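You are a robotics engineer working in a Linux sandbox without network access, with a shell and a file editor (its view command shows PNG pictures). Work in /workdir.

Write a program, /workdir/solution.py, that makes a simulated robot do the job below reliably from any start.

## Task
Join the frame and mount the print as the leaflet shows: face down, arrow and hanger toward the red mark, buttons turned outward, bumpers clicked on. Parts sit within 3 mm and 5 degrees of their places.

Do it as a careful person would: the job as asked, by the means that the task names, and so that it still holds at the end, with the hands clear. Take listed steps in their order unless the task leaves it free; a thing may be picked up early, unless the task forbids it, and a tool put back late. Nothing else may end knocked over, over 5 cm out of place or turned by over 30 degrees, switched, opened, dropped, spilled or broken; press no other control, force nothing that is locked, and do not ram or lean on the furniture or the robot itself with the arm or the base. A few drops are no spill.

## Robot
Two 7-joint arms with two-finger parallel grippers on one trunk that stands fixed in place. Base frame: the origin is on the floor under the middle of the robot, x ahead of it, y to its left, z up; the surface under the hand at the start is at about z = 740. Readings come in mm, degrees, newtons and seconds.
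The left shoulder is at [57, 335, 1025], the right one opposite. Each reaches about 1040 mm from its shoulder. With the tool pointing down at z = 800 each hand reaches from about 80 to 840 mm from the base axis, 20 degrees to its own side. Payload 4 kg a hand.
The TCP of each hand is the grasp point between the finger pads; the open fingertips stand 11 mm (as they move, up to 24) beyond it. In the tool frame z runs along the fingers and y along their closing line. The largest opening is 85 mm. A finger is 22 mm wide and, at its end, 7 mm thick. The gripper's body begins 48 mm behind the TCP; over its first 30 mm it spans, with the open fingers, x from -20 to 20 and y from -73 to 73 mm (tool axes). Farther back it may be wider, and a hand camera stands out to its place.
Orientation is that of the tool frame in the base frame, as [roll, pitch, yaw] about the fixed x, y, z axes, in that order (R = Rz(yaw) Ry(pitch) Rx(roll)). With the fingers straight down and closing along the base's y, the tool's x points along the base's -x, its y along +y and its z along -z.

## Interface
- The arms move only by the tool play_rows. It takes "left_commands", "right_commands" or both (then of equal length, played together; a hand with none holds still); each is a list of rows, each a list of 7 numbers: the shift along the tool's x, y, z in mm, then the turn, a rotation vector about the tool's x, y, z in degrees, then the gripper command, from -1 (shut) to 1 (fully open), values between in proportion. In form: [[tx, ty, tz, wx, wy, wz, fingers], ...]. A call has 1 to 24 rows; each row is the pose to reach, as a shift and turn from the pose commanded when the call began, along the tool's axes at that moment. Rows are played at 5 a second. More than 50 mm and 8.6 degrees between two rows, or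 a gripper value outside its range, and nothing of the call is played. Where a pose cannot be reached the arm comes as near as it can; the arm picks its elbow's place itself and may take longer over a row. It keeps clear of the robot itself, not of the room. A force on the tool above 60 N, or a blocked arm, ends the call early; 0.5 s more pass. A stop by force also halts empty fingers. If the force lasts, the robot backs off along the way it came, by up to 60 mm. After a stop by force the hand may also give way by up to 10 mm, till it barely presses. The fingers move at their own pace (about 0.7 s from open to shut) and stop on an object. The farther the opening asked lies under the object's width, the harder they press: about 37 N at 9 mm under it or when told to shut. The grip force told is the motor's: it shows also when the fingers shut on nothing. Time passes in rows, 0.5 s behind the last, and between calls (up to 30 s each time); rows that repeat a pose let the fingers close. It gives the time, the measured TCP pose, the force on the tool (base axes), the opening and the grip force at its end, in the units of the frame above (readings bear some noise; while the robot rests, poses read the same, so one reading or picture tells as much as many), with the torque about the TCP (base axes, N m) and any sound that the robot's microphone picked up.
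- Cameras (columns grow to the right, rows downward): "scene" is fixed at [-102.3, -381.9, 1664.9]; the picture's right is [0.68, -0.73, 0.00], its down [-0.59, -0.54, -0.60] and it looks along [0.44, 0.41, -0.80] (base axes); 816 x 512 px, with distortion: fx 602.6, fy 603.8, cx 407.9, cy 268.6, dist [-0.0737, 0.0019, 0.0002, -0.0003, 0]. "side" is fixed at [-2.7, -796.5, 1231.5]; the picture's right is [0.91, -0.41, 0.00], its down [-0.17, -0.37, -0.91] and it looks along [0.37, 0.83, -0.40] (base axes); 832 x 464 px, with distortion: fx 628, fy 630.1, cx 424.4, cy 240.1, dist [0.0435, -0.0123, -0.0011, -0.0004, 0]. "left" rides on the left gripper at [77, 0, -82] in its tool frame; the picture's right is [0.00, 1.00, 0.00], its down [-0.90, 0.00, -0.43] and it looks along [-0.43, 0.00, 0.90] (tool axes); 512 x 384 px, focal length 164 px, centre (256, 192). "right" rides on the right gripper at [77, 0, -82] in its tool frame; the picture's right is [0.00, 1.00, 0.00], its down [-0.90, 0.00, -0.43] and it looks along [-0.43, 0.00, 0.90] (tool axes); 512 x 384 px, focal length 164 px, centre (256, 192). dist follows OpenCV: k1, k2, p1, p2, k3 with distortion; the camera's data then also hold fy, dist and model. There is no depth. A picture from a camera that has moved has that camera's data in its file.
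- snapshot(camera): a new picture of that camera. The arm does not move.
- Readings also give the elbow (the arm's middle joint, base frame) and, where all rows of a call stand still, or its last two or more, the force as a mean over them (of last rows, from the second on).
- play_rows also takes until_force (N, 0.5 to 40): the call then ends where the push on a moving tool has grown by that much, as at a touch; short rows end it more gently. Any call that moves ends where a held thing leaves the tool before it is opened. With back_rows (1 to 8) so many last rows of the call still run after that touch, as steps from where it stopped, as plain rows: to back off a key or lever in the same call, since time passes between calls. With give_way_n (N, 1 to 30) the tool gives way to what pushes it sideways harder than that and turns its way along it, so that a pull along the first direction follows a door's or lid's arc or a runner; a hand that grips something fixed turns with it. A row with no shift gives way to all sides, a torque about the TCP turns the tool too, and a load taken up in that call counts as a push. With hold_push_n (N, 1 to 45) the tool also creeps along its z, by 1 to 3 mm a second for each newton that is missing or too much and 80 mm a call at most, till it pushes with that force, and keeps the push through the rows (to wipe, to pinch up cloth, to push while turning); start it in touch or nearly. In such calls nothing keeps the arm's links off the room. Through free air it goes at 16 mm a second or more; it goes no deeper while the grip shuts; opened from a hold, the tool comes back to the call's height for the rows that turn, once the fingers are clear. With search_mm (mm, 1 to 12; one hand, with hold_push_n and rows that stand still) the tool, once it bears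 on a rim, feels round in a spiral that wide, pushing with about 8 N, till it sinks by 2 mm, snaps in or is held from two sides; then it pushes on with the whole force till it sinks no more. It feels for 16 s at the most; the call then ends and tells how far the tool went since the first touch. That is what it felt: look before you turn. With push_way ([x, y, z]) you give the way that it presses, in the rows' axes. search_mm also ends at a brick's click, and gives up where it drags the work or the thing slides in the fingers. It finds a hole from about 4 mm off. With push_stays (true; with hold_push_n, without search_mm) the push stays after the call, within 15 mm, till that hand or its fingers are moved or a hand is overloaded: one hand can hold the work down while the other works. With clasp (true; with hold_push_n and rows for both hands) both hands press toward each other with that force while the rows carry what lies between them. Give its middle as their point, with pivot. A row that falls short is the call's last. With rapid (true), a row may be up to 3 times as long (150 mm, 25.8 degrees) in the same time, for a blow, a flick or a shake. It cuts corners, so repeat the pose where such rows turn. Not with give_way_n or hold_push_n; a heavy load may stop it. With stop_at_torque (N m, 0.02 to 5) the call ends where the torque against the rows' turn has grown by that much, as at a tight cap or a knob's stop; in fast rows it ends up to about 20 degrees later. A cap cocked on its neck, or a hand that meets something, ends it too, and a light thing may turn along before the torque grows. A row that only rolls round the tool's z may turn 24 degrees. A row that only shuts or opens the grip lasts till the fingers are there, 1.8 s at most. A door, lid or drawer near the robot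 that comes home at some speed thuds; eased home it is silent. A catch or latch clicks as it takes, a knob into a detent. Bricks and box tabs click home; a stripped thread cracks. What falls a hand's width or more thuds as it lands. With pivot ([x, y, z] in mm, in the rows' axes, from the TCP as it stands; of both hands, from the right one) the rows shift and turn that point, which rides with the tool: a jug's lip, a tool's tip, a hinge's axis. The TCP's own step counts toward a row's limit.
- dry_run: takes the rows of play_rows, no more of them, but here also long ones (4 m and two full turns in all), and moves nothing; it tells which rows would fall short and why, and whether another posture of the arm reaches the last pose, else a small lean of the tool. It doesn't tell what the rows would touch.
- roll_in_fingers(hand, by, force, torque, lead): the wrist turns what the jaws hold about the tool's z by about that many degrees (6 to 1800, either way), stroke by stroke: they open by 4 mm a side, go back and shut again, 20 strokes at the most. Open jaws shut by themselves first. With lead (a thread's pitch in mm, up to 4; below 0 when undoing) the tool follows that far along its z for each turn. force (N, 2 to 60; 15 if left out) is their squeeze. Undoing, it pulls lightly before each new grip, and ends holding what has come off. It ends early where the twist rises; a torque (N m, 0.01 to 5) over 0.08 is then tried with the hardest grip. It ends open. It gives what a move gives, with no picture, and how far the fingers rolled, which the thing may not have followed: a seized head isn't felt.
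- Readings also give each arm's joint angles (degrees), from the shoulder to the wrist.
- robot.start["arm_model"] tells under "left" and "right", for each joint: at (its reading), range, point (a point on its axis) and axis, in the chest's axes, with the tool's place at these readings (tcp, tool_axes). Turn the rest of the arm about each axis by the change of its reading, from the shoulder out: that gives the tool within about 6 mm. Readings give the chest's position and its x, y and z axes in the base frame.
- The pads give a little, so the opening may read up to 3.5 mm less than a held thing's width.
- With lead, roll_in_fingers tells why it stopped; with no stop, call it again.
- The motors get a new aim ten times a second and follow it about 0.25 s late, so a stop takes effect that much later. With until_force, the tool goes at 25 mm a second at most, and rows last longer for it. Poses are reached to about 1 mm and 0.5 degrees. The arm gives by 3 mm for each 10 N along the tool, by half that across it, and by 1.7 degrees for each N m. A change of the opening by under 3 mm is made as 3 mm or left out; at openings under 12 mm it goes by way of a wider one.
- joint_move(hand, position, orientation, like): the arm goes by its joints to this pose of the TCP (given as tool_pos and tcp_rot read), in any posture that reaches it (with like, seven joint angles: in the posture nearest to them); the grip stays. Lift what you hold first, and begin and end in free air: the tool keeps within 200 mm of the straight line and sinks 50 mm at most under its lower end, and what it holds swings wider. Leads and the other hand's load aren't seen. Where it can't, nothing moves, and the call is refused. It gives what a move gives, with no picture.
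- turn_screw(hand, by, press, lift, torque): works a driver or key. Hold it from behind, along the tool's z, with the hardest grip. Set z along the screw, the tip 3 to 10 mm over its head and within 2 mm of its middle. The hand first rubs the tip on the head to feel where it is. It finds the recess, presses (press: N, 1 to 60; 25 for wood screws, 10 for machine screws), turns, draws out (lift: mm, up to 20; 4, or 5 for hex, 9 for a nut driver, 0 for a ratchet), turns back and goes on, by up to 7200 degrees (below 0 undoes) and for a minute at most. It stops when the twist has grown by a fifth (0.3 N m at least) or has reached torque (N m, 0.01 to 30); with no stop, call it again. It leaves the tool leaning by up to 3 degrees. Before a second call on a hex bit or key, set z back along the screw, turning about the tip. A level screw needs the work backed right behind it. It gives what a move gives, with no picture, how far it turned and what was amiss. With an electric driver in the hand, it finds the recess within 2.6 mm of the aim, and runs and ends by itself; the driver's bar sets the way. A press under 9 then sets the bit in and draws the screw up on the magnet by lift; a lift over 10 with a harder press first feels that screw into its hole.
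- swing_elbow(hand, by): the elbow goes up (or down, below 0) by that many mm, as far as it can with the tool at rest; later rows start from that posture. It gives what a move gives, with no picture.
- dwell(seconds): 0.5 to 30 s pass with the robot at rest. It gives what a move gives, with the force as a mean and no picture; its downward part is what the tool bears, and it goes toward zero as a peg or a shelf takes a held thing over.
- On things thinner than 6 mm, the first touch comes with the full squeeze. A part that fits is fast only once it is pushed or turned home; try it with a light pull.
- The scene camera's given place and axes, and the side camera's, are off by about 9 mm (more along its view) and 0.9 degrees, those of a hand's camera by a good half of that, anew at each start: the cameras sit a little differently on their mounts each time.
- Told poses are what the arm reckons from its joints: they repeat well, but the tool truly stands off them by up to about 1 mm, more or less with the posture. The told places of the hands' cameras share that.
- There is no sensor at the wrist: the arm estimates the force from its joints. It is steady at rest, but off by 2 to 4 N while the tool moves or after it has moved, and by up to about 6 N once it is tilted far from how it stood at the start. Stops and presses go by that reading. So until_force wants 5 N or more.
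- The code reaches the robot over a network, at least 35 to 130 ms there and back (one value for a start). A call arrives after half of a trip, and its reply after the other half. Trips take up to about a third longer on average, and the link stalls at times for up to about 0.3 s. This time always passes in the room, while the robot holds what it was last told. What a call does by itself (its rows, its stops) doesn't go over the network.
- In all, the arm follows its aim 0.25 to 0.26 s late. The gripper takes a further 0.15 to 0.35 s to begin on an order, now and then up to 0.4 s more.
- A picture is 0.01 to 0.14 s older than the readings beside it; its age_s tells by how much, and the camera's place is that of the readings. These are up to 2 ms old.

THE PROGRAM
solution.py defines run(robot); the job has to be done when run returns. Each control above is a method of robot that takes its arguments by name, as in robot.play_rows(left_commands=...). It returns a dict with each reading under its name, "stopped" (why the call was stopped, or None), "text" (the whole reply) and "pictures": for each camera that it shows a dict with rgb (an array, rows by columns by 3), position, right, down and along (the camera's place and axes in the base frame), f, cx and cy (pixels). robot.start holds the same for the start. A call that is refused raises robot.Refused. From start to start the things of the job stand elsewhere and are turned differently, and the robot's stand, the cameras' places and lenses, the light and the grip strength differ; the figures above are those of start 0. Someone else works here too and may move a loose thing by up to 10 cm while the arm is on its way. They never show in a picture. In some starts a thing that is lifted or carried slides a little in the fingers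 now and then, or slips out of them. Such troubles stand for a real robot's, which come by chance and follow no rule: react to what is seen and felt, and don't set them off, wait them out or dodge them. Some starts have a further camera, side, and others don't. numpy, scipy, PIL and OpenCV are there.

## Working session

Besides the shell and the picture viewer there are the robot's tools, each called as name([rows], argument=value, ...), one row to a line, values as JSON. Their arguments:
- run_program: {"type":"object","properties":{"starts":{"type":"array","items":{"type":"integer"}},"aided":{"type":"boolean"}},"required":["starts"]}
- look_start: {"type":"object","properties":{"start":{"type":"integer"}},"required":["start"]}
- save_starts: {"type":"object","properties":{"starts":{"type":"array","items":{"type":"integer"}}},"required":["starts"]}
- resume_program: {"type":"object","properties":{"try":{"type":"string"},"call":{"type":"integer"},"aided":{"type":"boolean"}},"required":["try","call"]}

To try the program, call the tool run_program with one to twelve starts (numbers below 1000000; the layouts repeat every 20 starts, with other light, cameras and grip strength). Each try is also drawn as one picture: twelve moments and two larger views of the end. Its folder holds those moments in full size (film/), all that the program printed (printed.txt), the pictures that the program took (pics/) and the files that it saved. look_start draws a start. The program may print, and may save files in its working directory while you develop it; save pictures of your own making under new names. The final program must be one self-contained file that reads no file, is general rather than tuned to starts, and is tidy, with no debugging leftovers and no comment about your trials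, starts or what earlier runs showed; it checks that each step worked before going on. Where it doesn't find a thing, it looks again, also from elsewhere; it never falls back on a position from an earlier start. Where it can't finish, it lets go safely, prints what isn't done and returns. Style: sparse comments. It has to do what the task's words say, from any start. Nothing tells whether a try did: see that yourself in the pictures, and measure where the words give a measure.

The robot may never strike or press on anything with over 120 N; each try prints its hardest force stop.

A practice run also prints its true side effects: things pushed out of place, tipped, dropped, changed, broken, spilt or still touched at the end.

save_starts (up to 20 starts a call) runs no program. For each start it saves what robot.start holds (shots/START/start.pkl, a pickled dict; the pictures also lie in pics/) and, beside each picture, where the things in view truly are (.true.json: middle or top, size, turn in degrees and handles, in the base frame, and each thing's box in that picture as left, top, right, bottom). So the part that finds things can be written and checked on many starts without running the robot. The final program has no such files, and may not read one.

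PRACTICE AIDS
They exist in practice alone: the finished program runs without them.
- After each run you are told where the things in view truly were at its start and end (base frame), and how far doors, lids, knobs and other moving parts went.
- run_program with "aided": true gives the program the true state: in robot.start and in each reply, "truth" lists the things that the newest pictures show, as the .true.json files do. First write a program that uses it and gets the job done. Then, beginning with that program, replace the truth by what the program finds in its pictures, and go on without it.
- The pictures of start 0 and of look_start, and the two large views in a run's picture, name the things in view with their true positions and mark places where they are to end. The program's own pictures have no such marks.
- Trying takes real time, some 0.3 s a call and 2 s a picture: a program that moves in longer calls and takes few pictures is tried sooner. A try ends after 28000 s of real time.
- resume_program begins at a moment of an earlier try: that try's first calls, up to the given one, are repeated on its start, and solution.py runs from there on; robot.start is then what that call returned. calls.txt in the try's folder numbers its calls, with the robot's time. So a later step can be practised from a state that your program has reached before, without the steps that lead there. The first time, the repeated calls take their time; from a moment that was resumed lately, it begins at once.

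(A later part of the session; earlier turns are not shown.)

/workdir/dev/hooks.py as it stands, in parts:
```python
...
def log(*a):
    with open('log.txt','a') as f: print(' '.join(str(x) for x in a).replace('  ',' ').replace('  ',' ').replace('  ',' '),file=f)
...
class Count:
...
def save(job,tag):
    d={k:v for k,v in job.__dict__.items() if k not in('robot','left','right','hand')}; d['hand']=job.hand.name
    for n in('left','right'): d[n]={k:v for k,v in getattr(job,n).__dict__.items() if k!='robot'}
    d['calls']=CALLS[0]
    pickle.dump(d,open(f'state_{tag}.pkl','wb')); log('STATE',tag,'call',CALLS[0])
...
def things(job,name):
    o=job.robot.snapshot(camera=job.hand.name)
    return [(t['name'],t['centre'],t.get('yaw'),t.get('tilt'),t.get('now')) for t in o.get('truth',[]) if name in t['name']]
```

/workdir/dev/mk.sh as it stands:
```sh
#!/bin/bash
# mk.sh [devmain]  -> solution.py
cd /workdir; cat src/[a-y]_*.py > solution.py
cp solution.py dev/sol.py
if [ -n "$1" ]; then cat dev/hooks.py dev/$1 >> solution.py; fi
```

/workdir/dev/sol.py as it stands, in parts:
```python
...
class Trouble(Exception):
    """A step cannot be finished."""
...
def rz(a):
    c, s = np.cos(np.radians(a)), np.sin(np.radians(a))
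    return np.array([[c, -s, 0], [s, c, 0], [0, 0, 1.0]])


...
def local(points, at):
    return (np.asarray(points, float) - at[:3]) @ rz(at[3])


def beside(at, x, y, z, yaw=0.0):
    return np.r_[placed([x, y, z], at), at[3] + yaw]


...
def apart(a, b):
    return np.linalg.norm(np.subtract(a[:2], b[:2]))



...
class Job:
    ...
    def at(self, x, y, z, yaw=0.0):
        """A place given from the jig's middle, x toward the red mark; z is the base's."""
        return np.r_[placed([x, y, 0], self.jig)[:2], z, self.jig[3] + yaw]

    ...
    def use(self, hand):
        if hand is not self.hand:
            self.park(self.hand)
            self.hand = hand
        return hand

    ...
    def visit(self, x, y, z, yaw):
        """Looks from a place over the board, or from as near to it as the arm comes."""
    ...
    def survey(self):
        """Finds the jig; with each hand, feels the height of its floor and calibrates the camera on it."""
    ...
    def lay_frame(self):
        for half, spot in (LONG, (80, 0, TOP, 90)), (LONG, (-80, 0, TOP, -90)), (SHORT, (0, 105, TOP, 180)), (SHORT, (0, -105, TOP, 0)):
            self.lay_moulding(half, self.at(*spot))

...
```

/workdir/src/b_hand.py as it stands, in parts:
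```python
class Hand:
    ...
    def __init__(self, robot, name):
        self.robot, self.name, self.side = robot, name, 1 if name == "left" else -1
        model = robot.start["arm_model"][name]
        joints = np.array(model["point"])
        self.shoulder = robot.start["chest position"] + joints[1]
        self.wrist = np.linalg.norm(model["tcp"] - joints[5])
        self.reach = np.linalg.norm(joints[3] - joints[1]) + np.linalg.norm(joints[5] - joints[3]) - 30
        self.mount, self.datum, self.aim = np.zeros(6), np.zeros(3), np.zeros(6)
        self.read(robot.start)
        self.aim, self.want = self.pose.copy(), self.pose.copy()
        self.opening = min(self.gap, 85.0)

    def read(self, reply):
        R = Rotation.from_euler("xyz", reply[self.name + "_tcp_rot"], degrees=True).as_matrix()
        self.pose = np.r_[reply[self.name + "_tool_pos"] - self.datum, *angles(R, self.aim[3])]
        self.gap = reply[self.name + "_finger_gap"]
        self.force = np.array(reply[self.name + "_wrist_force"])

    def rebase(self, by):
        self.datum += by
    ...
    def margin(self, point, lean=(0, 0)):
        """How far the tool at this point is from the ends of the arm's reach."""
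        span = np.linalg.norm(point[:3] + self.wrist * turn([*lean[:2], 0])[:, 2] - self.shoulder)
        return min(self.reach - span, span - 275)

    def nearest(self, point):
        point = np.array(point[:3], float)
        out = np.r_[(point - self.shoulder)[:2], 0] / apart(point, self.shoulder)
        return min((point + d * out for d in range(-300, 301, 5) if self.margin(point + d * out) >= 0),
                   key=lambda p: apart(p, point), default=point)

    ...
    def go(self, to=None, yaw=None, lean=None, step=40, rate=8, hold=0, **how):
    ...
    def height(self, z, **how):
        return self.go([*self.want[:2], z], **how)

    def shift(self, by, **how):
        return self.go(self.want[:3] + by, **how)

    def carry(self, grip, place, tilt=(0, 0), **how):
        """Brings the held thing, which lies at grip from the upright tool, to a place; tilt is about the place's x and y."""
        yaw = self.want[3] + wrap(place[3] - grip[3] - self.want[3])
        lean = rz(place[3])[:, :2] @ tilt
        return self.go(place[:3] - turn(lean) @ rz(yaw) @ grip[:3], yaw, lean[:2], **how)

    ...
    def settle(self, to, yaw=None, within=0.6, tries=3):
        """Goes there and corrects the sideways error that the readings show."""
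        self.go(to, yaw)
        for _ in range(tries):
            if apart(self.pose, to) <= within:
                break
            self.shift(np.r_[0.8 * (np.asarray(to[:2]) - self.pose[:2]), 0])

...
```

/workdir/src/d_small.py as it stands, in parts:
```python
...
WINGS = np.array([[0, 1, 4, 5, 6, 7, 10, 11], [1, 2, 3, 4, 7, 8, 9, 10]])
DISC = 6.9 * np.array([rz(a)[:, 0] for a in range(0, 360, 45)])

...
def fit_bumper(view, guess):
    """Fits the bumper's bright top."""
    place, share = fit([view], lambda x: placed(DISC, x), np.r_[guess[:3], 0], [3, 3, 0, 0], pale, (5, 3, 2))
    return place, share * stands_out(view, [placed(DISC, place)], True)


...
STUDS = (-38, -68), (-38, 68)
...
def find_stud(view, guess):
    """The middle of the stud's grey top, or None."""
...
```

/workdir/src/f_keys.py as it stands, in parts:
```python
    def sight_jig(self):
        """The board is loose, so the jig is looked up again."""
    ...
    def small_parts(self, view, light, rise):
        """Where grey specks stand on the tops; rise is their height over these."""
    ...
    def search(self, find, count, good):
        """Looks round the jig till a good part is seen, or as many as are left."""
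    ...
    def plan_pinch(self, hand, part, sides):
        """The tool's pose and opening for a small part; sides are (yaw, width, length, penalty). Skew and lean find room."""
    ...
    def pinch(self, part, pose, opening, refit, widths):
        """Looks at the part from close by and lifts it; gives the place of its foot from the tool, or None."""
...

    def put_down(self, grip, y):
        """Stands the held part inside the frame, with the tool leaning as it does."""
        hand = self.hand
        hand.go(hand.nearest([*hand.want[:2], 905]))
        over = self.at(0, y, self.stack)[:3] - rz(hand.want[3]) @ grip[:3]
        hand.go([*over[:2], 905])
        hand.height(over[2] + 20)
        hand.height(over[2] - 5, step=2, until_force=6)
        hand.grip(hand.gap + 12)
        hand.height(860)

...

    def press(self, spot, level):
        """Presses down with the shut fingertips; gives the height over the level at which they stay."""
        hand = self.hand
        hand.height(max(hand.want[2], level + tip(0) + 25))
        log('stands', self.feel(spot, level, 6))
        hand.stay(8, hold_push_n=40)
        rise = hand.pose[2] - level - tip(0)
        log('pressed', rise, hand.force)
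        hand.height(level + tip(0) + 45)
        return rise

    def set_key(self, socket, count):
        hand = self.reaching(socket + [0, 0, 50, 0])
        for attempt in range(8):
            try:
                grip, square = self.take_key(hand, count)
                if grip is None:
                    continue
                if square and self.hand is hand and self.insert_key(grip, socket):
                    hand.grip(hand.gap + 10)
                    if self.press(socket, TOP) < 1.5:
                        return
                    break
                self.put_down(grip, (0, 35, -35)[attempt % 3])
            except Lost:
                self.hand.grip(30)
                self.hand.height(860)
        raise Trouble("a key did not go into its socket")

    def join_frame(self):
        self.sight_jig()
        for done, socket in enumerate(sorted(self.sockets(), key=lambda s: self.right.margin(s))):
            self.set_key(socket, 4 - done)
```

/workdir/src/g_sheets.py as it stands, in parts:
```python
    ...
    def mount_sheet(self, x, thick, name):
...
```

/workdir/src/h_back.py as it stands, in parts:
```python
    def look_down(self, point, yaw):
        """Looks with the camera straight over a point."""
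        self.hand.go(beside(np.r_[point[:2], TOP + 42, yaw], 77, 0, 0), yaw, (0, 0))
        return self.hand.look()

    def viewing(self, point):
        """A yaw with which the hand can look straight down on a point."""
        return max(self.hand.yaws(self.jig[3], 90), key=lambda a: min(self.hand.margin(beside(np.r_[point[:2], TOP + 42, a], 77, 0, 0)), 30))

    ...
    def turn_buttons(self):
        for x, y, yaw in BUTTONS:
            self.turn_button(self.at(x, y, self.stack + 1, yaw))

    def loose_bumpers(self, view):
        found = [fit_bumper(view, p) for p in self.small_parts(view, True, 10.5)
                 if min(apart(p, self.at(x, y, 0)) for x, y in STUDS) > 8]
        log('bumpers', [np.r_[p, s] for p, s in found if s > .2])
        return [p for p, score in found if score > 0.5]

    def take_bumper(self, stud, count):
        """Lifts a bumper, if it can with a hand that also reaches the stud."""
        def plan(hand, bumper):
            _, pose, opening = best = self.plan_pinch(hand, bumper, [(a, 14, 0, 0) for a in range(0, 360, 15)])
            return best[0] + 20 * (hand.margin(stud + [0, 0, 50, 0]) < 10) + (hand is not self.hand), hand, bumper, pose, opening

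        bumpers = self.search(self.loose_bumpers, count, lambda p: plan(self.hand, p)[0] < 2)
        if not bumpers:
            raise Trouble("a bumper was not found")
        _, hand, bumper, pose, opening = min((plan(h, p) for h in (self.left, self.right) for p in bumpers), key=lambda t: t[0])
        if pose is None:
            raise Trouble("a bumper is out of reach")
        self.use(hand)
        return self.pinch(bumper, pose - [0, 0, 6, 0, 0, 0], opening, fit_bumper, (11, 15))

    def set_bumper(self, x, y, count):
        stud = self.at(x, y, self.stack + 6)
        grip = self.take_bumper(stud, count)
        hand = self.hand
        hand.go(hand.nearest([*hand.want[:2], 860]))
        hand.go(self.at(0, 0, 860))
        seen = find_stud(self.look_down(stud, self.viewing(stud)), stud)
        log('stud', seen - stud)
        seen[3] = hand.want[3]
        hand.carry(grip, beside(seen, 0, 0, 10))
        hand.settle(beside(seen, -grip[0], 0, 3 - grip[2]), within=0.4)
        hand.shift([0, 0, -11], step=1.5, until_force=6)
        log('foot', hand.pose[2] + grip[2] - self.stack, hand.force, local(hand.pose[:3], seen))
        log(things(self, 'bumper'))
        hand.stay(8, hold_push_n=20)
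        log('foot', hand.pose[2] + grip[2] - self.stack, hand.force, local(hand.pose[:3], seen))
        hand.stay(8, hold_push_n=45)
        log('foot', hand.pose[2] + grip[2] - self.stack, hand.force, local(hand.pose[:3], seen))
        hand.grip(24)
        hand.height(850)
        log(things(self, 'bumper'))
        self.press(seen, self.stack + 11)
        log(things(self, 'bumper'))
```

View /workdir/runs/022_start6/film.png

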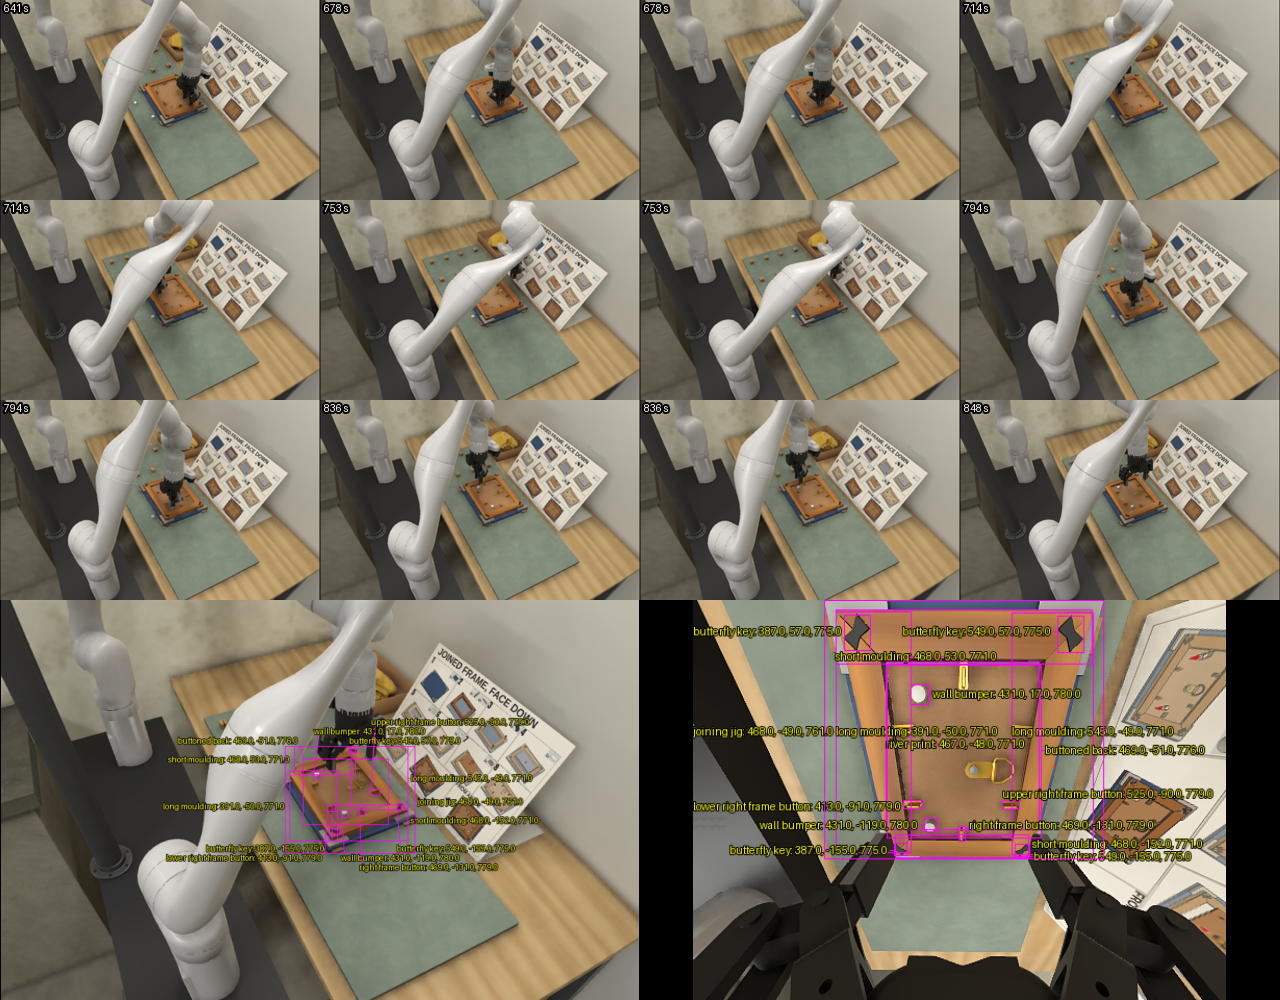

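```bash
cd /workdir; python3 - <<'E'
p='src/h_back.py'; s=open(p).read()
s=s[:s.index("    def loose_bumpers")]+'''    def loose_bumpers(self, view):
        found = [fit_bumper(view, p - [0, 0, 5]) for p in self.small_parts(view, True, 10.5)
                 if min(apart(p, self.at(x, y, 0)) for x, y in STUDS) > 8]
        log('bumpers', [np.r_[p, s] for p, s in found if s > .2])
        return [p for p, score in found if score > 0.5]

    def take_bumper(self, stud, count):
        """Lifts a bumper, if it can with a hand that also reaches the stud."""
        def plan(hand, bumper):
            cost, pose, opening = self.plan_pinch(hand, bumper, [(a, 14, 0, 0) for a in range(0, 360, 15)])
            return cost + 20 * (hand.margin(stud + [0, 0, 50, 0]) < 10) + (hand is not self.hand), hand, bumper, pose, opening

        bumpers = self.search(self.loose_bumpers, count, lambda p: plan(self.hand, p)[0] < 2)
        if not bumpers:
            raise Trouble("a bumper was not found")
        _, hand, bumper, pose, opening = min((plan(h, p) for h in (self.left, self.right) for p in bumpers), key=lambda t: t[0])
        if pose is None:
            raise Trouble("a bumper is out of reach")
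        self.use(hand)
        return self.pinch(bumper, pose, opening, fit_bumper, (11, 15))

    def slip_on(self, grip, stud):
        """Sets the held bumper over its stud; tells whether it sank."""
        hand = self.hand
        hand.go(hand.nearest([*hand.want[:2], 860]))
        hand.go(self.at(0, 0, 860))
        seen = find_stud(self.look_down(stud, self.viewing(stud)), stud)
        if seen is None:
            return False
        log('stud', seen - stud)
        stud[:] = *seen[:3], hand.want[3]
        hand.carry(grip, beside(stud, 0, 0, 12))
        hand.settle(beside(stud, -grip[0], 0, 4 - grip[2]), within=0.4)
        hand.shift([0, 0, -12], step=1.5, until_force=6)
        log('foot', hand.pose[2] + grip[2] - self.stack, hand.force, local(hand.pose[:3], stud))
        return hand.pose[2] + grip[2] < self.stack + 4

    def set_bumper(self, stud, count):
        for attempt in range(8):
            try:
                grip = self.take_bumper(stud, count)
                if grip is None:
                    continue
                hand = self.hand
                hand.heard = ""
                if hand.margin(stud + [0, 0, 50, 0]) >= 10 and not hand.want[4:].any() and self.slip_on(grip, stud):
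                    hand.grip(24)
                    for force in 35, 45, 45:
                        if "snap" not in hand.heard:
                            self.press(stud, self.stack + 11, force)
                    if "snap" in hand.heard:
                        return hand.height(850)
                    break
                self.put_down(grip, -20, (0, 30, -30)[attempt % 3])
            except Lost:
                self.hand.grip(30)
                self.hand.height(860)
        raise Trouble("a bumper did not click on")

    def set_bumpers(self):
        for done, (x, y) in enumerate(STUDS):
            self.set_bumper(self.at(x, y, self.stack + 6), 2 - done)
'''
open(p,'w').write(s)
p='src/f_keys.py'; s=open(p).read()
s=s.replace("def put_down(self, grip, y):","def put_down(self, grip, x, y):").replace("self.at(0, y, self.stack)","self.at(x, y, self.stack)").replace("self.put_down(grip, (0","self.put_down(grip, 0, (0")
s=s.replace("def press(self, spot, level):","def press(self, spot, level, force=40):").replace("hold_push_n=40","hold_push_n=force")
open(p,'w').write(s)
p='src/d_small.py'; s=open(p).read()
s=s.replace("DISC = 6.9 * np.array([rz(a)[:, 0] for a in range(0, 360, 45)])","DISC = np.array([6.9 * rz(a)[:, 0] + [0, 0, 5] for a in range(0, 360, 45)])")
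open(p,'w').write(s)
p='src/b_hand.py'; s=open(p).read()
s=s.replace("        self.read(robot.start)\n","        self.heard = \"\"\n        self.read(robot.start)\n")
s=s.replace('''        self.force = np.array(reply[self.name + "_wrist_force"])
''','''        self.force = np.array(reply[self.name + "_wrist_force"])
        self.heard += "".join(line for line in reply["text"].splitlines() if line.startswith("heard"))
''')
open(p,'w').write(s)
p='src/g_sheets.py'; s=open(p).read()
L=s.split('\n'); out=[]; n=0
for l in L:
    if 'things(self' in l:
        n+=1
        if n not in (1,5,7): continue
    out.append(l)
open(p,'w').write('\n'.join(out))
E
grep -n things src/g_sheets.py
cat > dev/all1.py <<'E'
def run(robot):
    job=Job(Count(robot))
    try:
        job.survey(); save(job,'survey')
        job.lay_frame(); save(job,'mould')
        job.join_frame(); save(job,'keys')
        job.use(job.left); job.left.opening=85
        for x in -200,-120,-35,50: job.visit(x+77,295,930,0)
        job.use(job.right); job.sight_jig()
        for x,t,n in (-165,2,'acrylic'),(-79,2,'mount'),(6,1,'print'),(92,3,'back'):
            job.mount_sheet(x,t,n); save(job,n)
            job.sight_jig()
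        job.turn_buttons(); save(job,'buttons')
        job.set_bumpers(); job.sight_jig(); log('DONE')
    except Trouble as e:
        log('TROUBLE',repr(e)); print(e)
E
dev/mk.sh all1.py; python3 -c "import solution"
```

```text
26:        log(things(self, self.watch))
39:        log(things(self, self.watch))
63:        log(things(self, self.watch))
```

run_program(starts=[0,1,2,3,5,7,8,10,13,16], aided=true)

```text
start 0: the program ran to its end; ended at 442 s after 314 calls; force stops 0; side effects: jf pane is still touched; picture: runs/023_start0/film.png
truly, at the start (base frame, mm): long moulding middle [515.0, -250.0, 761.0], turned -90.0 degrees; long moulding middle [355.0, -250.0, 761.0], turned -90.0 degrees; short moulding middle [435.0, -250.0, 761.0], turned -90.0 degrees; short moulding middle [285.0, -215.0, 761.0], turned 96.0 degrees; butterfly key middle [283.0, 99.0, 758.0], turned -40.0 degrees; butterfly key middle [429.0, 209.0, 758.0], turned -117.0 degrees; butterfly key middle [257.0, 43.0, 758.0], turned 26.0 degrees; butterfly key middle [252.0, -80.0, 758.0], turned -90.0 degrees; acrylic sheet middle [252.0, 345.0, 817.0], turned -90.0 degrees; large window mount middle [338.0, 345.0, 817.0], turned -90.0 degrees; river print middle [423.0, 345.0, 817.0], turned 90.0 degrees; buttoned back middle [507.0, 345.0, 817.0], turned -90.0 degrees; wall bumper middle [252.0, 75.0, 757.0], turned -90.0 degrees; wall bumper middle [282.0, 4.0, 757.0], turned -77.0 degrees; upper right frame button middle [504.0, 303.0, 871.0], turned to -0.0 degrees (shut 90.0, open 0.0); upper left frame button middle [504.0, 383.0, 871.0], turned to -0.0 degrees (shut 90.0, open 0.0)
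truly, at the end (base frame, mm): long moulding middle [494.0, 49.0, 771.0], turned 90.0 degrees; long moulding middle [340.0, 50.0, 771.0], turned -90.0 degrees; short moulding middle [417.0, 152.0, 771.0], turned 180.0 degrees; short moulding middle [417.0, -53.0, 771.0], turned 0.0 degrees; butterfly key middle [498.0, 156.0, 775.0], turned -45.0 degrees; butterfly key middle [498.0, -57.0, 775.0], turned -137.0 degrees; butterfly key middle [336.0, 156.0, 775.0], turned 46.0 degrees; butterfly key middle [335.0, -56.0, 775.0], turned -45.0 degrees; acrylic sheet middle [253.0, 165.0, 885.0], turned -90.0 degrees; large window mount middle [338.0, 345.0, 817.0], turned -90.0 degrees; river print middle [423.0, 345.0, 817.0], turned 90.0 degrees; buttoned back middle [507.0, 345.0, 817.0], turned -90.0 degrees; wall bumper middle [252.0, 75.0, 757.0], turned -90.0 degrees; wall bumper middle [282.0, 4.0, 757.0], turned -77.0 degrees; upper left frame button middle [502.0, 383.0, 871.0], turned to -0.0 degrees (shut 90.0, open 0.0); joining board middle [387.0, 50.0, 755.0], turned -90.0 degrees
truly, parts that move: upper right frame button turns from 90 (shut) to 0 (open) degrees: -0 at the start, -0 to -0 on the way, -0 at the end; upper left frame button turns from 90 (shut) to 0 (open) degrees: -0 at the start, -0 to -0 on the way, -0 at the end; right frame button turns from 90 (shut) to 0 (open) degrees: 0 at the start, 0 to 0 on the way, 0 at the end; lower right frame button turns from 90 (shut) to 0 (open) degrees: 0 at the start, 0 to 0 on the way, 0 at the end
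the right hand cannot reach where it was sent

start 1: the program ran to its end; ended at 840 s after 578 calls; force stops 1, the hardest at 60 N; side effects: jf bumper1 is still touched; picture: runs/023_start1/film.png
truly, at the start (base frame, mm): long moulding middle [597.0, -293.0, 761.0], turned -65.0 degrees; long moulding middle [394.0, -272.0, 761.0], turned 92.0 degrees; short moulding middle [485.0, -250.0, 761.0], turned -90.0 degrees; short moulding middle [314.0, -296.0, 761.0], turned -107.0 degrees; butterfly key middle [314.0, 74.0, 758.0], turned 99.0 degrees; butterfly key middle [337.0, 119.0, 758.0], turned 178.0 degrees; butterfly key middle [354.0, -105.0, 758.0], turned 15.0 degrees; butterfly key middle [302.0, -46.0, 758.0], turned 15.0 degrees; acrylic sheet middle [302.0, 345.0, 817.0], turned -90.0 degrees; large window mount middle [388.0, 345.0, 817.0], turned -90.0 degrees; river print middle [473.0, 345.0, 817.0], turned 90.0 degrees; buttoned back middle [557.0, 345.0, 817.0], turned -90.0 degrees; wall bumper middle [333.0, 18.0, 757.0], turned 72.0 degrees; wall bumper middle [431.0, -107.0, 757.0], turned 49.0 degrees; upper right frame button middle [554.0, 303.0, 871.0], turned to -0.0 degrees (shut 90.0, open 0.0); right frame button middle [555.0, 266.0, 815.0], turned to 0.0 degrees (shut 90.0, open 0.0)
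truly, at the end (base frame, mm): long moulding middle [390.0, 50.0, 771.0], turned -90.0 degrees; long moulding middle [544.0, 50.0, 771.0], turned 90.0 degrees; short moulding middle [467.0, 152.0, 771.0], turned -180.0 degrees; short moulding middle [468.0, -53.0, 771.0], turned 0.0 degrees; butterfly key middle [548.0, 156.0, 775.0], turned 135.0 degrees; butterfly key middle [386.0, 156.0, 775.0], turned -135.0 degrees; butterfly key middle [386.0, -56.0, 775.0], turned -45.0 degrees; butterfly key middle [548.0, -57.0, 775.0], turned 46.0 degrees; acrylic sheet middle [466.0, 51.0, 768.0], turned -90.0 degrees; large window mount middle [466.0, 51.0, 770.0], turned -90.0 degrees; river print middle [466.0, 50.0, 771.0], turned -90.0 degrees; buttoned back middle [467.0, 49.0, 776.0], turned -89.0 degrees; wall bumper middle [335.0, 14.0, 757.0], turned 74.0 degrees; wall bumper middle [431.0, -107.0, 757.0], turned 49.0 degrees; lower right frame button middle [412.0, 8.0, 779.0], turned to 90.0 degrees (shut 90.0, open 0.0); lower left frame button middle [411.0, 88.0, 779.0], turned to 89.7 degrees (shut 90.0, open 0.0)
truly, parts that move: upper right frame button turns from 90 (shut) to 0 (open) degrees: -0 at the start, -0 to 90 on the way, 90 at the end; right frame button turns from 90 (shut) to 0 (open) degrees: 0 at the start, 0 to 90 on the way, 90 at the end; upper left frame button turns from 90 (shut) to 0 (open) degrees: -0 at the start, -0 to 90 on the way, 90 at the end; lower right frame button turns from 90 (shut) to 0 (open) degrees: 0 at the start, 0 to 90 on the way, 90 at the end; left frame button turns from 90 (shut) to 0 (open) degrees: 0 at the start, 0 to 90 on the way, 90 at the end; lower left frame button turns from 90 (shut) to 0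 (open) degrees: 0 at the start, 0 to 89.7 on the way, 89.7 at the end
the right hand was stopped: stopped in row 1 (right hand): the force on the tool passed its limit at 60 N (the readings are from after the stop); the commanded pose is now the measured one

start 2: the program ran to its end; ended at 488 s after 332 calls; force stops 0; side effects: jf pane is still touched; picture: runs/023_start2/film.png
truly, at the start (base frame, mm): long moulding middle [511.0, -306.0, 761.0], turned 105.0 degrees; long moulding middle [355.0, -250.0, 761.0], turned -90.0 degrees; short moulding middle [435.0, -250.0, 761.0], turned -90.0 degrees; short moulding middle [266.0, -183.0, 761.0], turned -92.0 degrees; butterfly key middle [252.0, 180.0, 758.0], turned -90.0 degrees; butterfly key middle [280.0, 16.0, 758.0], turned -66.0 degrees; butterfly key middle [284.0, 108.0, 758.0], turned 30.0 degrees; butterfly key middle [286.0, -33.0, 758.0], turned -19.0 degrees; acrylic sheet middle [252.0, 345.0, 817.0], turned -90.0 degrees; large window mount middle [338.0, 345.0, 817.0], turned -90.0 degrees; river print middle [423.0, 345.0, 817.0], turned 90.0 degrees; buttoned back middle [507.0, 345.0, 817.0], turned -90.0 degrees; wall bumper middle [252.0, 75.0, 757.0], turned -90.0 degrees; wall bumper middle [252.0, 25.0, 757.0], turned -90.0 degrees; upper right frame button middle [504.0, 303.0, 871.0], turned to -0.0 degrees (shut 90.0, open 0.0); upper left frame button middle [504.0, 383.0, 871.0], turned to -0.0 degrees (shut 90.0, open 0.0)
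truly, at the end (base frame, mm): long moulding middle [340.0, 50.0, 771.0], turned -90.0 degrees; long moulding middle [494.0, 50.0, 771.0], turned 90.0 degrees; short moulding middle [418.0, 152.0, 771.0], turned 180.0 degrees; short moulding middle [416.0, -52.0, 771.0], turned 0.0 degrees; butterfly key middle [497.0, -56.0, 775.0], turned -134.0 degrees; butterfly key middle [499.0, 156.0, 775.0], turned -46.0 degrees; butterfly key middle [337.0, 156.0, 775.0], turned 45.0 degrees; butterfly key middle [336.0, -56.0, 775.0], turned -46.0 degrees; acrylic sheet middle [254.0, 167.0, 887.0], turned -90.0 degrees; large window mount middle [338.0, 345.0, 817.0], turned -90.0 degrees; river print middle [423.0, 345.0, 817.0], turned 90.0 degrees; buttoned back middle [507.0, 345.0, 817.0], turned -90.0 degrees; wall bumper middle [252.0, 75.0, 757.0], turned -90.0 degrees; wall bumper middle [252.0, 25.0, 757.0], turned -90.0 degrees; upper left frame button middle [502.0, 383.0, 871.0], turned to -0.0 degrees (shut 90.0, open 0.0); joining board middle [387.0, 50.0, 755.0], turned -90.0 degrees
truly, parts that move: upper right frame button turns from 90 (shut) to 0 (open) degrees: -0 at the start, -0 to -0 on the way, -0 at the end; upper left frame button turns from 90 (shut) to 0 (open) degrees: -0 at the start, -0 to -0 on the way, -0 at the end; right frame button turns from 90 (shut) to 0 (open) degrees: 0 at the start, 0 to 0 on the way, 0 at the end
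the right hand cannot reach where it was sent

start 3: the program ran to its end; ended at 934 s after 654 calls; force stops 0; side effects: none; picture: runs/023_start3/film.png
truly, at the start (base frame, mm): long moulding middle [527.0, -221.0, 761.0], turned 90.0 degrees; long moulding middle [355.0, -150.0, 761.0], turned -90.0 degrees; short moulding middle [435.0, -150.0, 761.0], turned -90.0 degrees; short moulding middle [275.0, -150.0, 761.0], turned -90.0 degrees; butterfly key middle [275.0, 230.0, 758.0], turned -87.0 degrees; butterfly key middle [280.0, 308.0, 758.0], turned -43.0 degrees; butterfly key middle [289.0, 93.0, 758.0], turned -70.0 degrees; butterfly key middle [283.0, 55.0, 758.0], turned -152.0 degrees; acrylic sheet middle [252.0, 445.0, 817.0], turned -90.0 degrees; large window mount middle [338.0, 445.0, 817.0], turned -90.0 degrees; river print middle [423.0, 445.0, 817.0], turned 90.0 degrees; buttoned back middle [507.0, 445.0, 817.0], turned -90.0 degrees; wall bumper middle [281.0, -5.0, 757.0], turned 167.0 degrees; wall bumper middle [275.0, 140.0, 757.0], turned -17.0 degrees; upper right frame button middle [504.0, 403.0, 871.0], turned to -0.0 degrees (shut 90.0, open 0.0); upper left frame button middle [504.0, 483.0, 871.0], turned to -0.0 degrees (shut 90.0, open 0.0)
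truly, at the end (base frame, mm): long moulding middle [340.0, 150.0, 771.0], turned -90.0 degrees; long moulding middle [495.0, 151.0, 771.0], turned 90.0 degrees; short moulding middle [417.0, 253.0, 771.0], turned -180.0 degrees; short moulding middle [418.0, 48.0, 771.0], turned 0.0 degrees; butterfly key middle [336.0, 256.0, 775.0], turned -135.0 degrees; butterfly key middle [499.0, 45.0, 775.0], turned 48.0 degrees; butterfly key middle [337.0, 44.0, 775.0], turned -44.0 degrees; butterfly key middle [499.0, 257.0, 775.0], turned 135.0 degrees; acrylic sheet middle [417.0, 151.0, 768.0], turned -90.0 degrees; large window mount middle [417.0, 151.0, 770.0], turned -90.0 degrees; river print middle [417.0, 151.0, 771.0], turned -90.0 degrees; buttoned back middle [416.0, 150.0, 776.0], turned -90.0 degrees; wall bumper middle [378.0, 218.0, 780.0], turned 122.0 degrees; wall bumper middle [378.0, 82.0, 780.0], turned -63.0 degrees; upper left frame button middle [472.0, 190.0, 779.0], turned to 90.0 degrees (shut 90.0, open 0.0); lower left frame button middle [360.0, 190.0, 779.0], turned to 90.0 degrees (shut 90.0, open 0.0)
truly, parts that move: upper right frame button turns from 90 (shut) to 0 (open) degrees: -0 at the start, -0 to 90 on the way, 90 at the end; upper left frame button turns from 90 (shut) to 0 (open) degrees: -0 at the start, -0 to 90 on the way, 90 at the end; right frame button turns from 90 (shut) to 0 (open) degrees: 0 at the start, 0 to 90 on the way, 90 at the end; lower right frame button turns from 90 (shut) to 0 (open) degrees: 0 at the start, 0 to 90 on the way, 90 at the end; left frame button turns from 90 (shut) to 0 (open) degrees: 0 at the start, 0 to 89.8 on the way, 89.8 at the end; lower left frame button turns from 90 (shut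) to 0 (open) degrees: 0 at the start, 0 to 90 on the way, 90 at the end

start 5: the program ran to its end; ended at 173 s after 130 calls; force stops 0; side effects: none; picture: runs/023_start5/film.png
truly, at the start (base frame, mm): long moulding middle [596.0, -341.0, 761.0], turned -120.0 degrees; long moulding middle [432.0, -268.0, 761.0], turned 93.0 degrees; short moulding middle [485.0, -300.0, 761.0], turned -90.0 degrees; short moulding middle [304.0, -382.0, 761.0], turned -76.0 degrees; butterfly key middle [424.0, 157.0, 758.0], turned 65.0 degrees; butterfly key middle [560.0, 160.0, 758.0], turned 83.0 degrees; butterfly key middle [341.0, -156.0, 758.0], turned 177.0 degrees; butterfly key middle [312.0, -94.0, 758.0], turned 51.0 degrees; acrylic sheet middle [302.0, 295.0, 817.0], turned -90.0 degrees; large window mount middle [388.0, 295.0, 817.0], turned -90.0 degrees; river print middle [473.0, 295.0, 817.0], turned 90.0 degrees; buttoned back middle [557.0, 295.0, 817.0], turned -90.0 degrees; wall bumper middle [335.0, 4.0, 757.0], turned 79.0 degrees; wall bumper middle [302.0, -25.0, 757.0], turned -90.0 degrees; upper right frame button middle [554.0, 253.0, 871.0], turned to -0.0 degrees (shut 90.0, open 0.0); right frame button middle [555.0, 216.0, 815.0], turned to 0.0 degrees (shut 90.0, open 0.0)
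truly, at the end (base frame, mm): long moulding middle [475.0, -42.0, 771.0], turned -91.0 degrees; long moulding middle [544.0, 1.0, 771.0], turned 90.0 degrees; short moulding middle [487.0, -300.0, 761.0], turned -91.0 degrees; short moulding middle [304.0, -382.0, 761.0], turned -76.0 degrees; butterfly key middle [424.0, 157.0, 758.0], turned 65.0 degrees; butterfly key middle [560.0, 160.0, 758.0], turned 83.0 degrees; butterfly key middle [341.0, -156.0, 758.0], turned 177.0 degrees; butterfly key middle [312.0, -94.0, 758.0], turned 51.0 degrees; acrylic sheet middle [302.0, 295.0, 817.0], turned -90.0 degrees; large window mount middle [388.0, 295.0, 817.0], turned -90.0 degrees; river print middle [473.0, 295.0, 817.0], turned 90.0 degrees; buttoned back middle [557.0, 295.0, 817.0], turned -90.0 degrees; wall bumper middle [335.0, 4.0, 757.0], turned 79.0 degrees; wall bumper middle [302.0, -25.0, 757.0], turned -90.0 degrees; upper left frame button middle [553.0, 333.0, 871.0], turned to -0.0 degrees (shut 90.0, open 0.0); left frame button middle [555.0, 374.0, 819.0], turned to 0.0 degrees (shut 90.0, open 0.0)
truly, parts that move: upper right frame button turns from 90 (shut) to 0 (open) degrees: -0 at the start, -0 to -0 on the way, -0 at the end; right frame button turns from 90 (shut) to 0 (open) degrees: 0 at the start, 0 to 0 on the way, 0 at the end; upper left frame button turns from 90 (shut) to 0 (open) degrees: -0 at the start, -0 to -0 on the way, -0 at the end; left frame button turns from 90 (shut) to 0 (open) degrees: 0 at the start, 0 to 0 on the way, 0 at the end
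a moulding was not found

start 7: the program ran to its end; ended at 750 s after 559 calls; force stops 1, the hardest at 107 N; side effects: none; picture: runs/023_start7/film.png
truly, at the start (base frame, mm): long moulding middle [577.0, -335.0, 761.0], turned 78.0 degrees; long moulding middle [405.0, -300.0, 761.0], turned -90.0 degrees; short moulding middle [485.0, -300.0, 761.0], turned -90.0 degrees; short moulding middle [295.0, -332.0, 761.0], turned -122.0 degrees; butterfly key middle [301.0, 0.0, 758.0], turned -33.0 degrees; butterfly key middle [328.0, -100.0, 758.0], turned 79.0 degrees; butterfly key middle [338.0, 26.0, 758.0], turned -93.0 degrees; butterfly key middle [302.0, -130.0, 758.0], turned -90.0 degrees; acrylic sheet middle [302.0, 295.0, 817.0], turned -90.0 degrees; large window mount middle [388.0, 295.0, 817.0], turned -90.0 degrees; river print middle [473.0, 295.0, 817.0], turned 90.0 degrees; buttoned back middle [557.0, 295.0, 817.0], turned -90.0 degrees; wall bumper middle [318.0, 90.0, 757.0], turned -122.0 degrees; wall bumper middle [333.0, -40.0, 757.0], turned 20.0 degrees; upper right frame button middle [554.0, 253.0, 871.0], turned to -0.0 degrees (shut 90.0, open 0.0); right frame button middle [555.0, 216.0, 815.0], turned to 0.0 degrees (shut 90.0, open 0.0)
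truly, at the end (base frame, mm): long moulding middle [545.0, 1.0, 771.0], turned 90.0 degrees; long moulding middle [390.0, 0.0, 771.0], turned -90.0 degrees; short moulding middle [467.0, 103.0, 771.0], turned -180.0 degrees; short moulding middle [468.0, -102.0, 771.0], turned 0.0 degrees; butterfly key middle [386.0, 106.0, 775.0], turned 44.0 degrees; butterfly key middle [548.0, 107.0, 775.0], turned 137.0 degrees; butterfly key middle [549.0, -105.0, 775.0], turned -135.0 degrees; butterfly key middle [387.0, -106.0, 775.0], turned -45.0 degrees; acrylic sheet middle [466.0, 2.0, 768.0], turned -90.0 degrees; large window mount middle [466.0, 2.0, 770.0], turned -90.0 degrees; river print middle [466.0, 2.0, 771.0], turned -90.0 degrees; buttoned back middle [466.0, -1.0, 776.0], turned -90.0 degrees; wall bumper middle [429.0, -69.0, 780.0], turned -165.0 degrees; wall bumper middle [316.0, -13.0, 759.0], turned 26.0 degrees; lower right frame button middle [411.0, -41.0, 779.0], turned to 90.0 degrees (shut 90.0, open 0.0); lower left frame button middle [410.0, 39.0, 779.0], turned to 90.0 degrees (shut 90.0, open 0.0)
truly, parts that move: upper right frame button turns from 90 (shut) to 0 (open) degrees: -0 at the start, -0 to 90 on the way, 90 at the end; right frame button turns from 90 (shut) to 0 (open) degrees: 0 at the start, 0 to 90 on the way, 90 at the end; upper left frame button turns from 90 (shut) to 0 (open) degrees: -0 at the start, -0 to 90 on the way, 90 at the end; left frame button turns from 90 (shut) to 0 (open) degrees: 0 at the start, 0 to 90 on the way, 90 at the end; lower right frame button turns from 90 (shut) to 0 (open) degrees: 0 at the start, 0 to 90 on the way, 90 at the end; lower left frame button turns from 90 (shut) to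 0 (open) degrees: 0 at the start, 0 to 90 on the way, 90 at the end
the right hand was stopped: stopped in row 1 (right hand): the force on the tool passed its limit at 107 N (the readings are from after the stop); the commanded pose is now the measured one

start 8: the program ran to its end; ended at 951 s after 684 calls; force stops 0; side effects: none; picture: runs/023_start8/film.png
truly, at the start (base frame, mm): long moulding middle [565.0, -150.0, 761.0], turned -90.0 degrees; long moulding middle [405.0, -150.0, 761.0], turned -90.0 degrees; short moulding middle [486.0, -156.0, 761.0], turned 77.0 degrees; short moulding middle [314.0, -216.0, 761.0], turned 105.0 degrees; butterfly key middle [323.0, 254.0, 758.0], turned 88.0 degrees; butterfly key middle [375.0, 308.0, 758.0], turned -27.0 degrees; butterfly key middle [335.0, 56.0, 758.0], turned -3.0 degrees; butterfly key middle [309.0, 210.0, 758.0], turned -162.0 degrees; acrylic sheet middle [302.0, 445.0, 817.0], turned -90.0 degrees; large window mount middle [388.0, 445.0, 817.0], turned -90.0 degrees; river print middle [473.0, 445.0, 817.0], turned 90.0 degrees; buttoned back middle [557.0, 445.0, 817.0], turned -90.0 degrees; wall bumper middle [343.0, -9.0, 757.0], turned 177.0 degrees; wall bumper middle [328.0, 88.0, 757.0], turned -87.0 degrees; upper right frame button middle [554.0, 403.0, 871.0], turned to -0.0 degrees (shut 90.0, open 0.0); right frame button middle [555.0, 366.0, 815.0], turned to 0.0 degrees (shut 90.0, open 0.0)
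truly, at the end (base frame, mm): long moulding middle [390.0, 150.0, 771.0], turned -90.0 degrees; long moulding middle [545.0, 150.0, 771.0], turned 90.0 degrees; short moulding middle [468.0, 48.0, 771.0], turned 0.0 degrees; short moulding middle [468.0, 252.0, 771.0], turned -180.0 degrees; butterfly key middle [387.0, 44.0, 775.0], turned -45.0 degrees; butterfly key middle [549.0, 256.0, 775.0], turned -45.0 degrees; butterfly key middle [549.0, 44.0, 775.0], turned -135.0 degrees; acrylic sheet middle [467.0, 151.0, 768.0], turned -90.0 degrees; large window mount middle [466.0, 151.0, 770.0], turned -90.0 degrees; river print middle [466.0, 151.0, 771.0], turned -90.0 degrees; buttoned back middle [468.0, 149.0, 776.0], turned -90.0 degrees; wall bumper middle [449.0, 120.0, 781.0], turned 90.0 degrees; wall bumper middle [431.0, 81.0, 780.0], turned -133.0 degrees; lower right frame button middle [413.0, 109.0, 779.0], turned to 90.0 degrees (shut 90.0, open 0.0); right frame button middle [469.0, 68.0, 779.0], turned to 90.0 degrees (shut 90.0, open 0.0); joining jig middle [467.0, 150.0, 761.0], turned -90.0 degrees
truly, parts that move: upper right frame button turns from 90 (shut) to 0 (open) degrees: -0 at the start, -0 to 90 on the way, 90 at the end; right frame button turns from 90 (shut) to 0 (open) degrees: 0 at the start, 0 to 90 on the way, 90 at the end; upper left frame button turns from 90 (shut) to 0 (open) degrees: -0 at the start, -0 to 90 on the way, 90 at the end; lower right frame button turns from 90 (shut) to 0 (open) degrees: 0 at the start, 0 to 90 on the way, 90 at the end; lower left frame button turns from 90 (shut) to 0 (open) degrees: 0 at the start, 0 to 89.9 on the way, 89.9 at the end; left frame button turns from 90 (shut)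 to 0 (open) degrees: 0 at the start, 0 to 90 on the way, 90 at the end
a bumper did not click on

start 10: the program ran to its end; ended at 906 s after 623 calls; force stops 0; side effects: none; picture: runs/023_start10/film.png
truly, at the start (base frame, mm): long moulding middle [594.0, -180.0, 761.0], turned 86.0 degrees; long moulding middle [405.0, -150.0, 761.0], turned -90.0 degrees; short moulding middle [485.0, -150.0, 761.0], turned -90.0 degrees; short moulding middle [331.0, -211.0, 761.0], turned 106.0 degrees; butterfly key middle [306.0, 308.0, 758.0], turned 91.0 degrees; butterfly key middle [318.0, 215.0, 758.0], turned -155.0 degrees; butterfly key middle [420.0, -5.0, 758.0], turned 4.0 degrees; butterfly key middle [318.0, 50.0, 758.0], turned 35.0 degrees; acrylic sheet middle [302.0, 445.0, 817.0], turned -90.0 degrees; large window mount middle [388.0, 445.0, 817.0], turned -90.0 degrees; river print middle [473.0, 445.0, 817.0], turned 90.0 degrees; buttoned back middle [557.0, 445.0, 817.0], turned -90.0 degrees; wall bumper middle [431.0, 304.0, 757.0], turned 112.0 degrees; wall bumper middle [332.0, 102.0, 757.0], turned -13.0 degrees; upper right frame button middle [554.0, 403.0, 871.0], turned to -0.0 degrees (shut 90.0, open 0.0); right frame button middle [555.0, 366.0, 815.0], turned to -0.0 degrees (shut 90.0, open 0.0)
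truly, at the end (base frame, mm): long moulding middle [545.0, 151.0, 771.0], turned 90.0 degrees; long moulding middle [390.0, 151.0, 771.0], turned -90.0 degrees; short moulding middle [468.0, 49.0, 771.0], turned 0.0 degrees; short moulding middle [468.0, 253.0, 771.0], turned -180.0 degrees; butterfly key middle [387.0, 45.0, 775.0], turned 135.0 degrees; butterfly key middle [549.0, 257.0, 775.0], turned 135.0 degrees; butterfly key middle [549.0, 45.0, 775.0], turned 47.0 degrees; butterfly key middle [387.0, 257.0, 775.0], turned 43.0 degrees; acrylic sheet middle [467.0, 152.0, 768.0], turned -90.0 degrees; large window mount middle [467.0, 152.0, 770.0], turned -90.0 degrees; river print middle [467.0, 151.0, 771.0], turned -90.0 degrees; buttoned back middle [466.0, 152.0, 776.0], turned -90.0 degrees; wall bumper middle [428.0, 219.0, 780.0], turned 110.0 degrees; wall bumper middle [429.0, 83.0, 780.0], turned -59.0 degrees; lower left frame button middle [411.0, 191.0, 779.0], turned to 90.0 degrees (shut 90.0, open 0.0); upper left frame button middle [522.0, 192.0, 779.0], turned to 90.0 degrees (shut 90.0, open 0.0)
truly, parts that move: upper right frame button turns from 90 (shut) to 0 (open) degrees: -0 at the start, -0 to 90 on the way, 90 at the end; right frame button turns from 90 (shut) to 0 (open) degrees: -0 at the start, -0 to 90 on the way, 90 at the end; upper left frame button turns from 90 (shut) to 0 (open) degrees: -0 at the start, -0 to 90 on the way, 90 at the end; lower right frame button turns from 90 (shut) to 0 (open) degrees: 0 at the start, 0 to 90 on the way, 90 at the end; lower left frame button turns from 90 (shut) to 0 (open) degrees: 0 at the start, 0 to 90 on the way, 90 at the end; left frame button turns from 90 (shut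) to 0 (open) degrees: 0 at the start, 0 to 90 on the way, 90 at the end

start 13: the program ran to its end; ended at 788 s after 568 calls; force stops 1, the hardest at 60 N; side effects: jf bumper2 is still touched; picture: runs/023_start13/film.png
truly, at the start (base frame, mm): long moulding middle [568.0, -217.0, 761.0], turned -93.0 degrees; long moulding middle [396.0, -224.0, 761.0], turned 89.0 degrees; short moulding middle [507.0, -240.0, 761.0], turned -90.0 degrees; short moulding middle [288.0, -239.0, 761.0], turned 121.0 degrees; butterfly key middle [332.0, 139.0, 758.0], turned -167.0 degrees; butterfly key middle [332.0, -73.0, 758.0], turned 155.0 degrees; butterfly key middle [431.0, 209.0, 758.0], turned -141.0 degrees; butterfly key middle [302.0, -80.0, 758.0], turned -90.0 degrees; acrylic sheet middle [302.0, 345.0, 817.0], turned -90.0 degrees; large window mount middle [388.0, 345.0, 817.0], turned -90.0 degrees; river print middle [473.0, 345.0, 817.0], turned 90.0 degrees; buttoned back middle [558.0, 345.0, 817.0], turned -90.0 degrees; wall bumper middle [509.0, 204.0, 757.0], turned 12.0 degrees; wall bumper middle [334.0, 1.0, 757.0], turned 88.0 degrees; upper right frame button middle [554.0, 303.0, 871.0], turned to -0.0 degrees (shut 90.0, open 0.0); upper left frame button middle [554.0, 383.0, 871.0], turned to -0.0 degrees (shut 90.0, open 0.0)
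truly, at the end (base frame, mm): long moulding middle [389.0, 49.0, 771.0], turned -90.0 degrees; long moulding middle [544.0, 50.0, 771.0], turned 90.0 degrees; short moulding middle [466.0, 152.0, 771.0], turned -180.0 degrees; short moulding middle [467.0, -52.0, 771.0], turned 0.0 degrees; butterfly key middle [548.0, -56.0, 775.0], turned -135.0 degrees; butterfly key middle [547.0, 156.0, 775.0], turned 136.0 degrees; butterfly key middle [385.0, -56.0, 775.0], turned -44.0 degrees; butterfly key middle [385.0, 156.0, 775.0], turned -136.0 degrees; large window mount middle [465.0, 51.0, 770.0], turned -90.0 degrees; river print middle [465.0, 51.0, 771.0], turned -90.0 degrees; buttoned back middle [465.0, 50.0, 776.0], turned -90.0 degrees; wall bumper middle [509.0, 204.0, 757.0], turned 12.0 degrees; wall bumper middle [334.0, 5.0, 757.0], turned 43.0 degrees; lower right frame button middle [409.0, 10.0, 779.0], turned to 90.0 degrees (shut 90.0, open 0.0); lower left frame button middle [409.0, 90.0, 779.0], turned to 90.0 degrees (shut 90.0, open 0.0); joining board middle [437.0, 50.0, 755.0], turned -90.0 degrees
truly, parts that move: upper right frame button turns from 90 (shut) to 0 (open) degrees: -0 at the start, -0 to 90 on the way, 90 at the end; upper left frame button turns from 90 (shut) to 0 (open) degrees: -0 at the start, -0 to 90 on the way, 90 at the end; right frame button turns from 90 (shut) to 0 (open) degrees: 0 at the start, 0 to 90 on the way, 90 at the end; lower right frame button turns from 90 (shut) to 0 (open) degrees: 0 at the start, 0 to 90 on the way, 90 at the end; left frame button turns from 90 (shut) to 0 (open) degrees: 0 at the start, 0 to 89.4 on the way, 89.4 at the end; lower left frame button turns from 90 (shut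) to 0 (open) degrees: 0 at the start, 0 to 90 on the way, 90 at the end
the right hand was stopped: stopped in row 1 (right hand): the force on the tool passed its limit at 60 N (the readings are from after the stop); the commanded pose is now the measured one

start 16: the program ran to its end; ended at 789 s after 559 calls; force stops 1, the hardest at 60 N; side effects: jf bumper2 is still touched; picture: runs/023_start16/film.png
truly, at the start (base frame, mm): long moulding middle [565.0, -250.0, 761.0], turned -90.0 degrees; long moulding middle [408.0, -286.0, 761.0], turned 93.0 degrees; short moulding middle [485.0, -319.0, 761.0], turned 104.0 degrees; short moulding middle [287.0, -254.0, 761.0], turned 119.0 degrees; butterfly key middle [310.0, 163.0, 758.0], turned -91.0 degrees; butterfly key middle [310.0, 200.0, 758.0], turned 90.0 degrees; butterfly key middle [328.0, -25.0, 758.0], turned 65.0 degrees; butterfly key middle [302.0, -80.0, 758.0], turned -90.0 degrees; acrylic sheet middle [302.0, 345.0, 817.0], turned -90.0 degrees; large window mount middle [388.0, 345.0, 817.0], turned -90.0 degrees; river print middle [473.0, 345.0, 817.0], turned 90.0 degrees; buttoned back middle [557.0, 345.0, 817.0], turned -90.0 degrees; wall bumper middle [312.0, 73.0, 757.0], turned -109.0 degrees; wall bumper middle [302.0, 25.0, 757.0], turned -90.0 degrees; upper right frame button middle [554.0, 303.0, 871.0], turned to -0.0 degrees (shut 90.0, open 0.0); right frame button middle [555.0, 266.0, 815.0], turned to -0.0 degrees (shut 90.0, open 0.0)
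truly, at the end (base frame, mm): long moulding middle [390.0, 50.0, 771.0], turned -90.0 degrees; long moulding middle [545.0, 50.0, 771.0], turned 90.0 degrees; short moulding middle [468.0, 152.0, 771.0], turned -180.0 degrees; short moulding middle [468.0, -53.0, 771.0], turned 0.0 degrees; butterfly key middle [549.0, 156.0, 775.0], turned -47.0 degrees; butterfly key middle [386.0, -56.0, 775.0], turned 135.0 degrees; butterfly key middle [549.0, -56.0, 775.0], turned 44.0 degrees; butterfly key middle [386.0, 155.0, 775.0], turned -135.0 degrees; acrylic sheet middle [467.0, 51.0, 768.0], turned -90.0 degrees; large window mount middle [467.0, 51.0, 770.0], turned -90.0 degrees; river print middle [467.0, 50.0, 771.0], turned -90.0 degrees; buttoned back middle [466.0, 48.0, 776.0], turned -90.0 degrees; wall bumper middle [312.0, 73.0, 757.0], turned -109.0 degrees; wall bumper middle [302.0, 25.0, 758.0], turned -90.0 degrees; lower right frame button middle [410.0, 8.0, 779.0], turned to 89.9 degrees (shut 90.0, open 0.0); lower left frame button middle [410.0, 88.0, 779.0], turned to 89.8 degrees (shut 90.0, open 0.0)
truly, parts that move: upper right frame button turns from 90 (shut) to 0 (open) degrees: -0 at the start, -0 to 90 on the way, 90 at the end; right frame button turns from 90 (shut) to 0 (open) degrees: -0 at the start, -0 to 90 on the way, 90 at the end; upper left frame button turns from 90 (shut) to 0 (open) degrees: -0 at the start, -0 to 90 on the way, 90 at the end; lower right frame button turns from 90 (shut) to 0 (open) degrees: 0 at the start, 0 to 89.9 on the way, 89.9 at the end; left frame button turns from 90 (shut) to 0 (open) degrees: 0 at the start, 0 to 90 on the way, 90 at the end; lower left frame button turns from 90 (shut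) to 0 (open) degrees: 0 at the start, 0 to 89.8 on the way, 89.8 at the end
the right hand was stopped: stopped in row 1 (right hand): the force on the tool passed its limit at 60 N (the readings are from after the stop); the commanded pose is now the measured one
```

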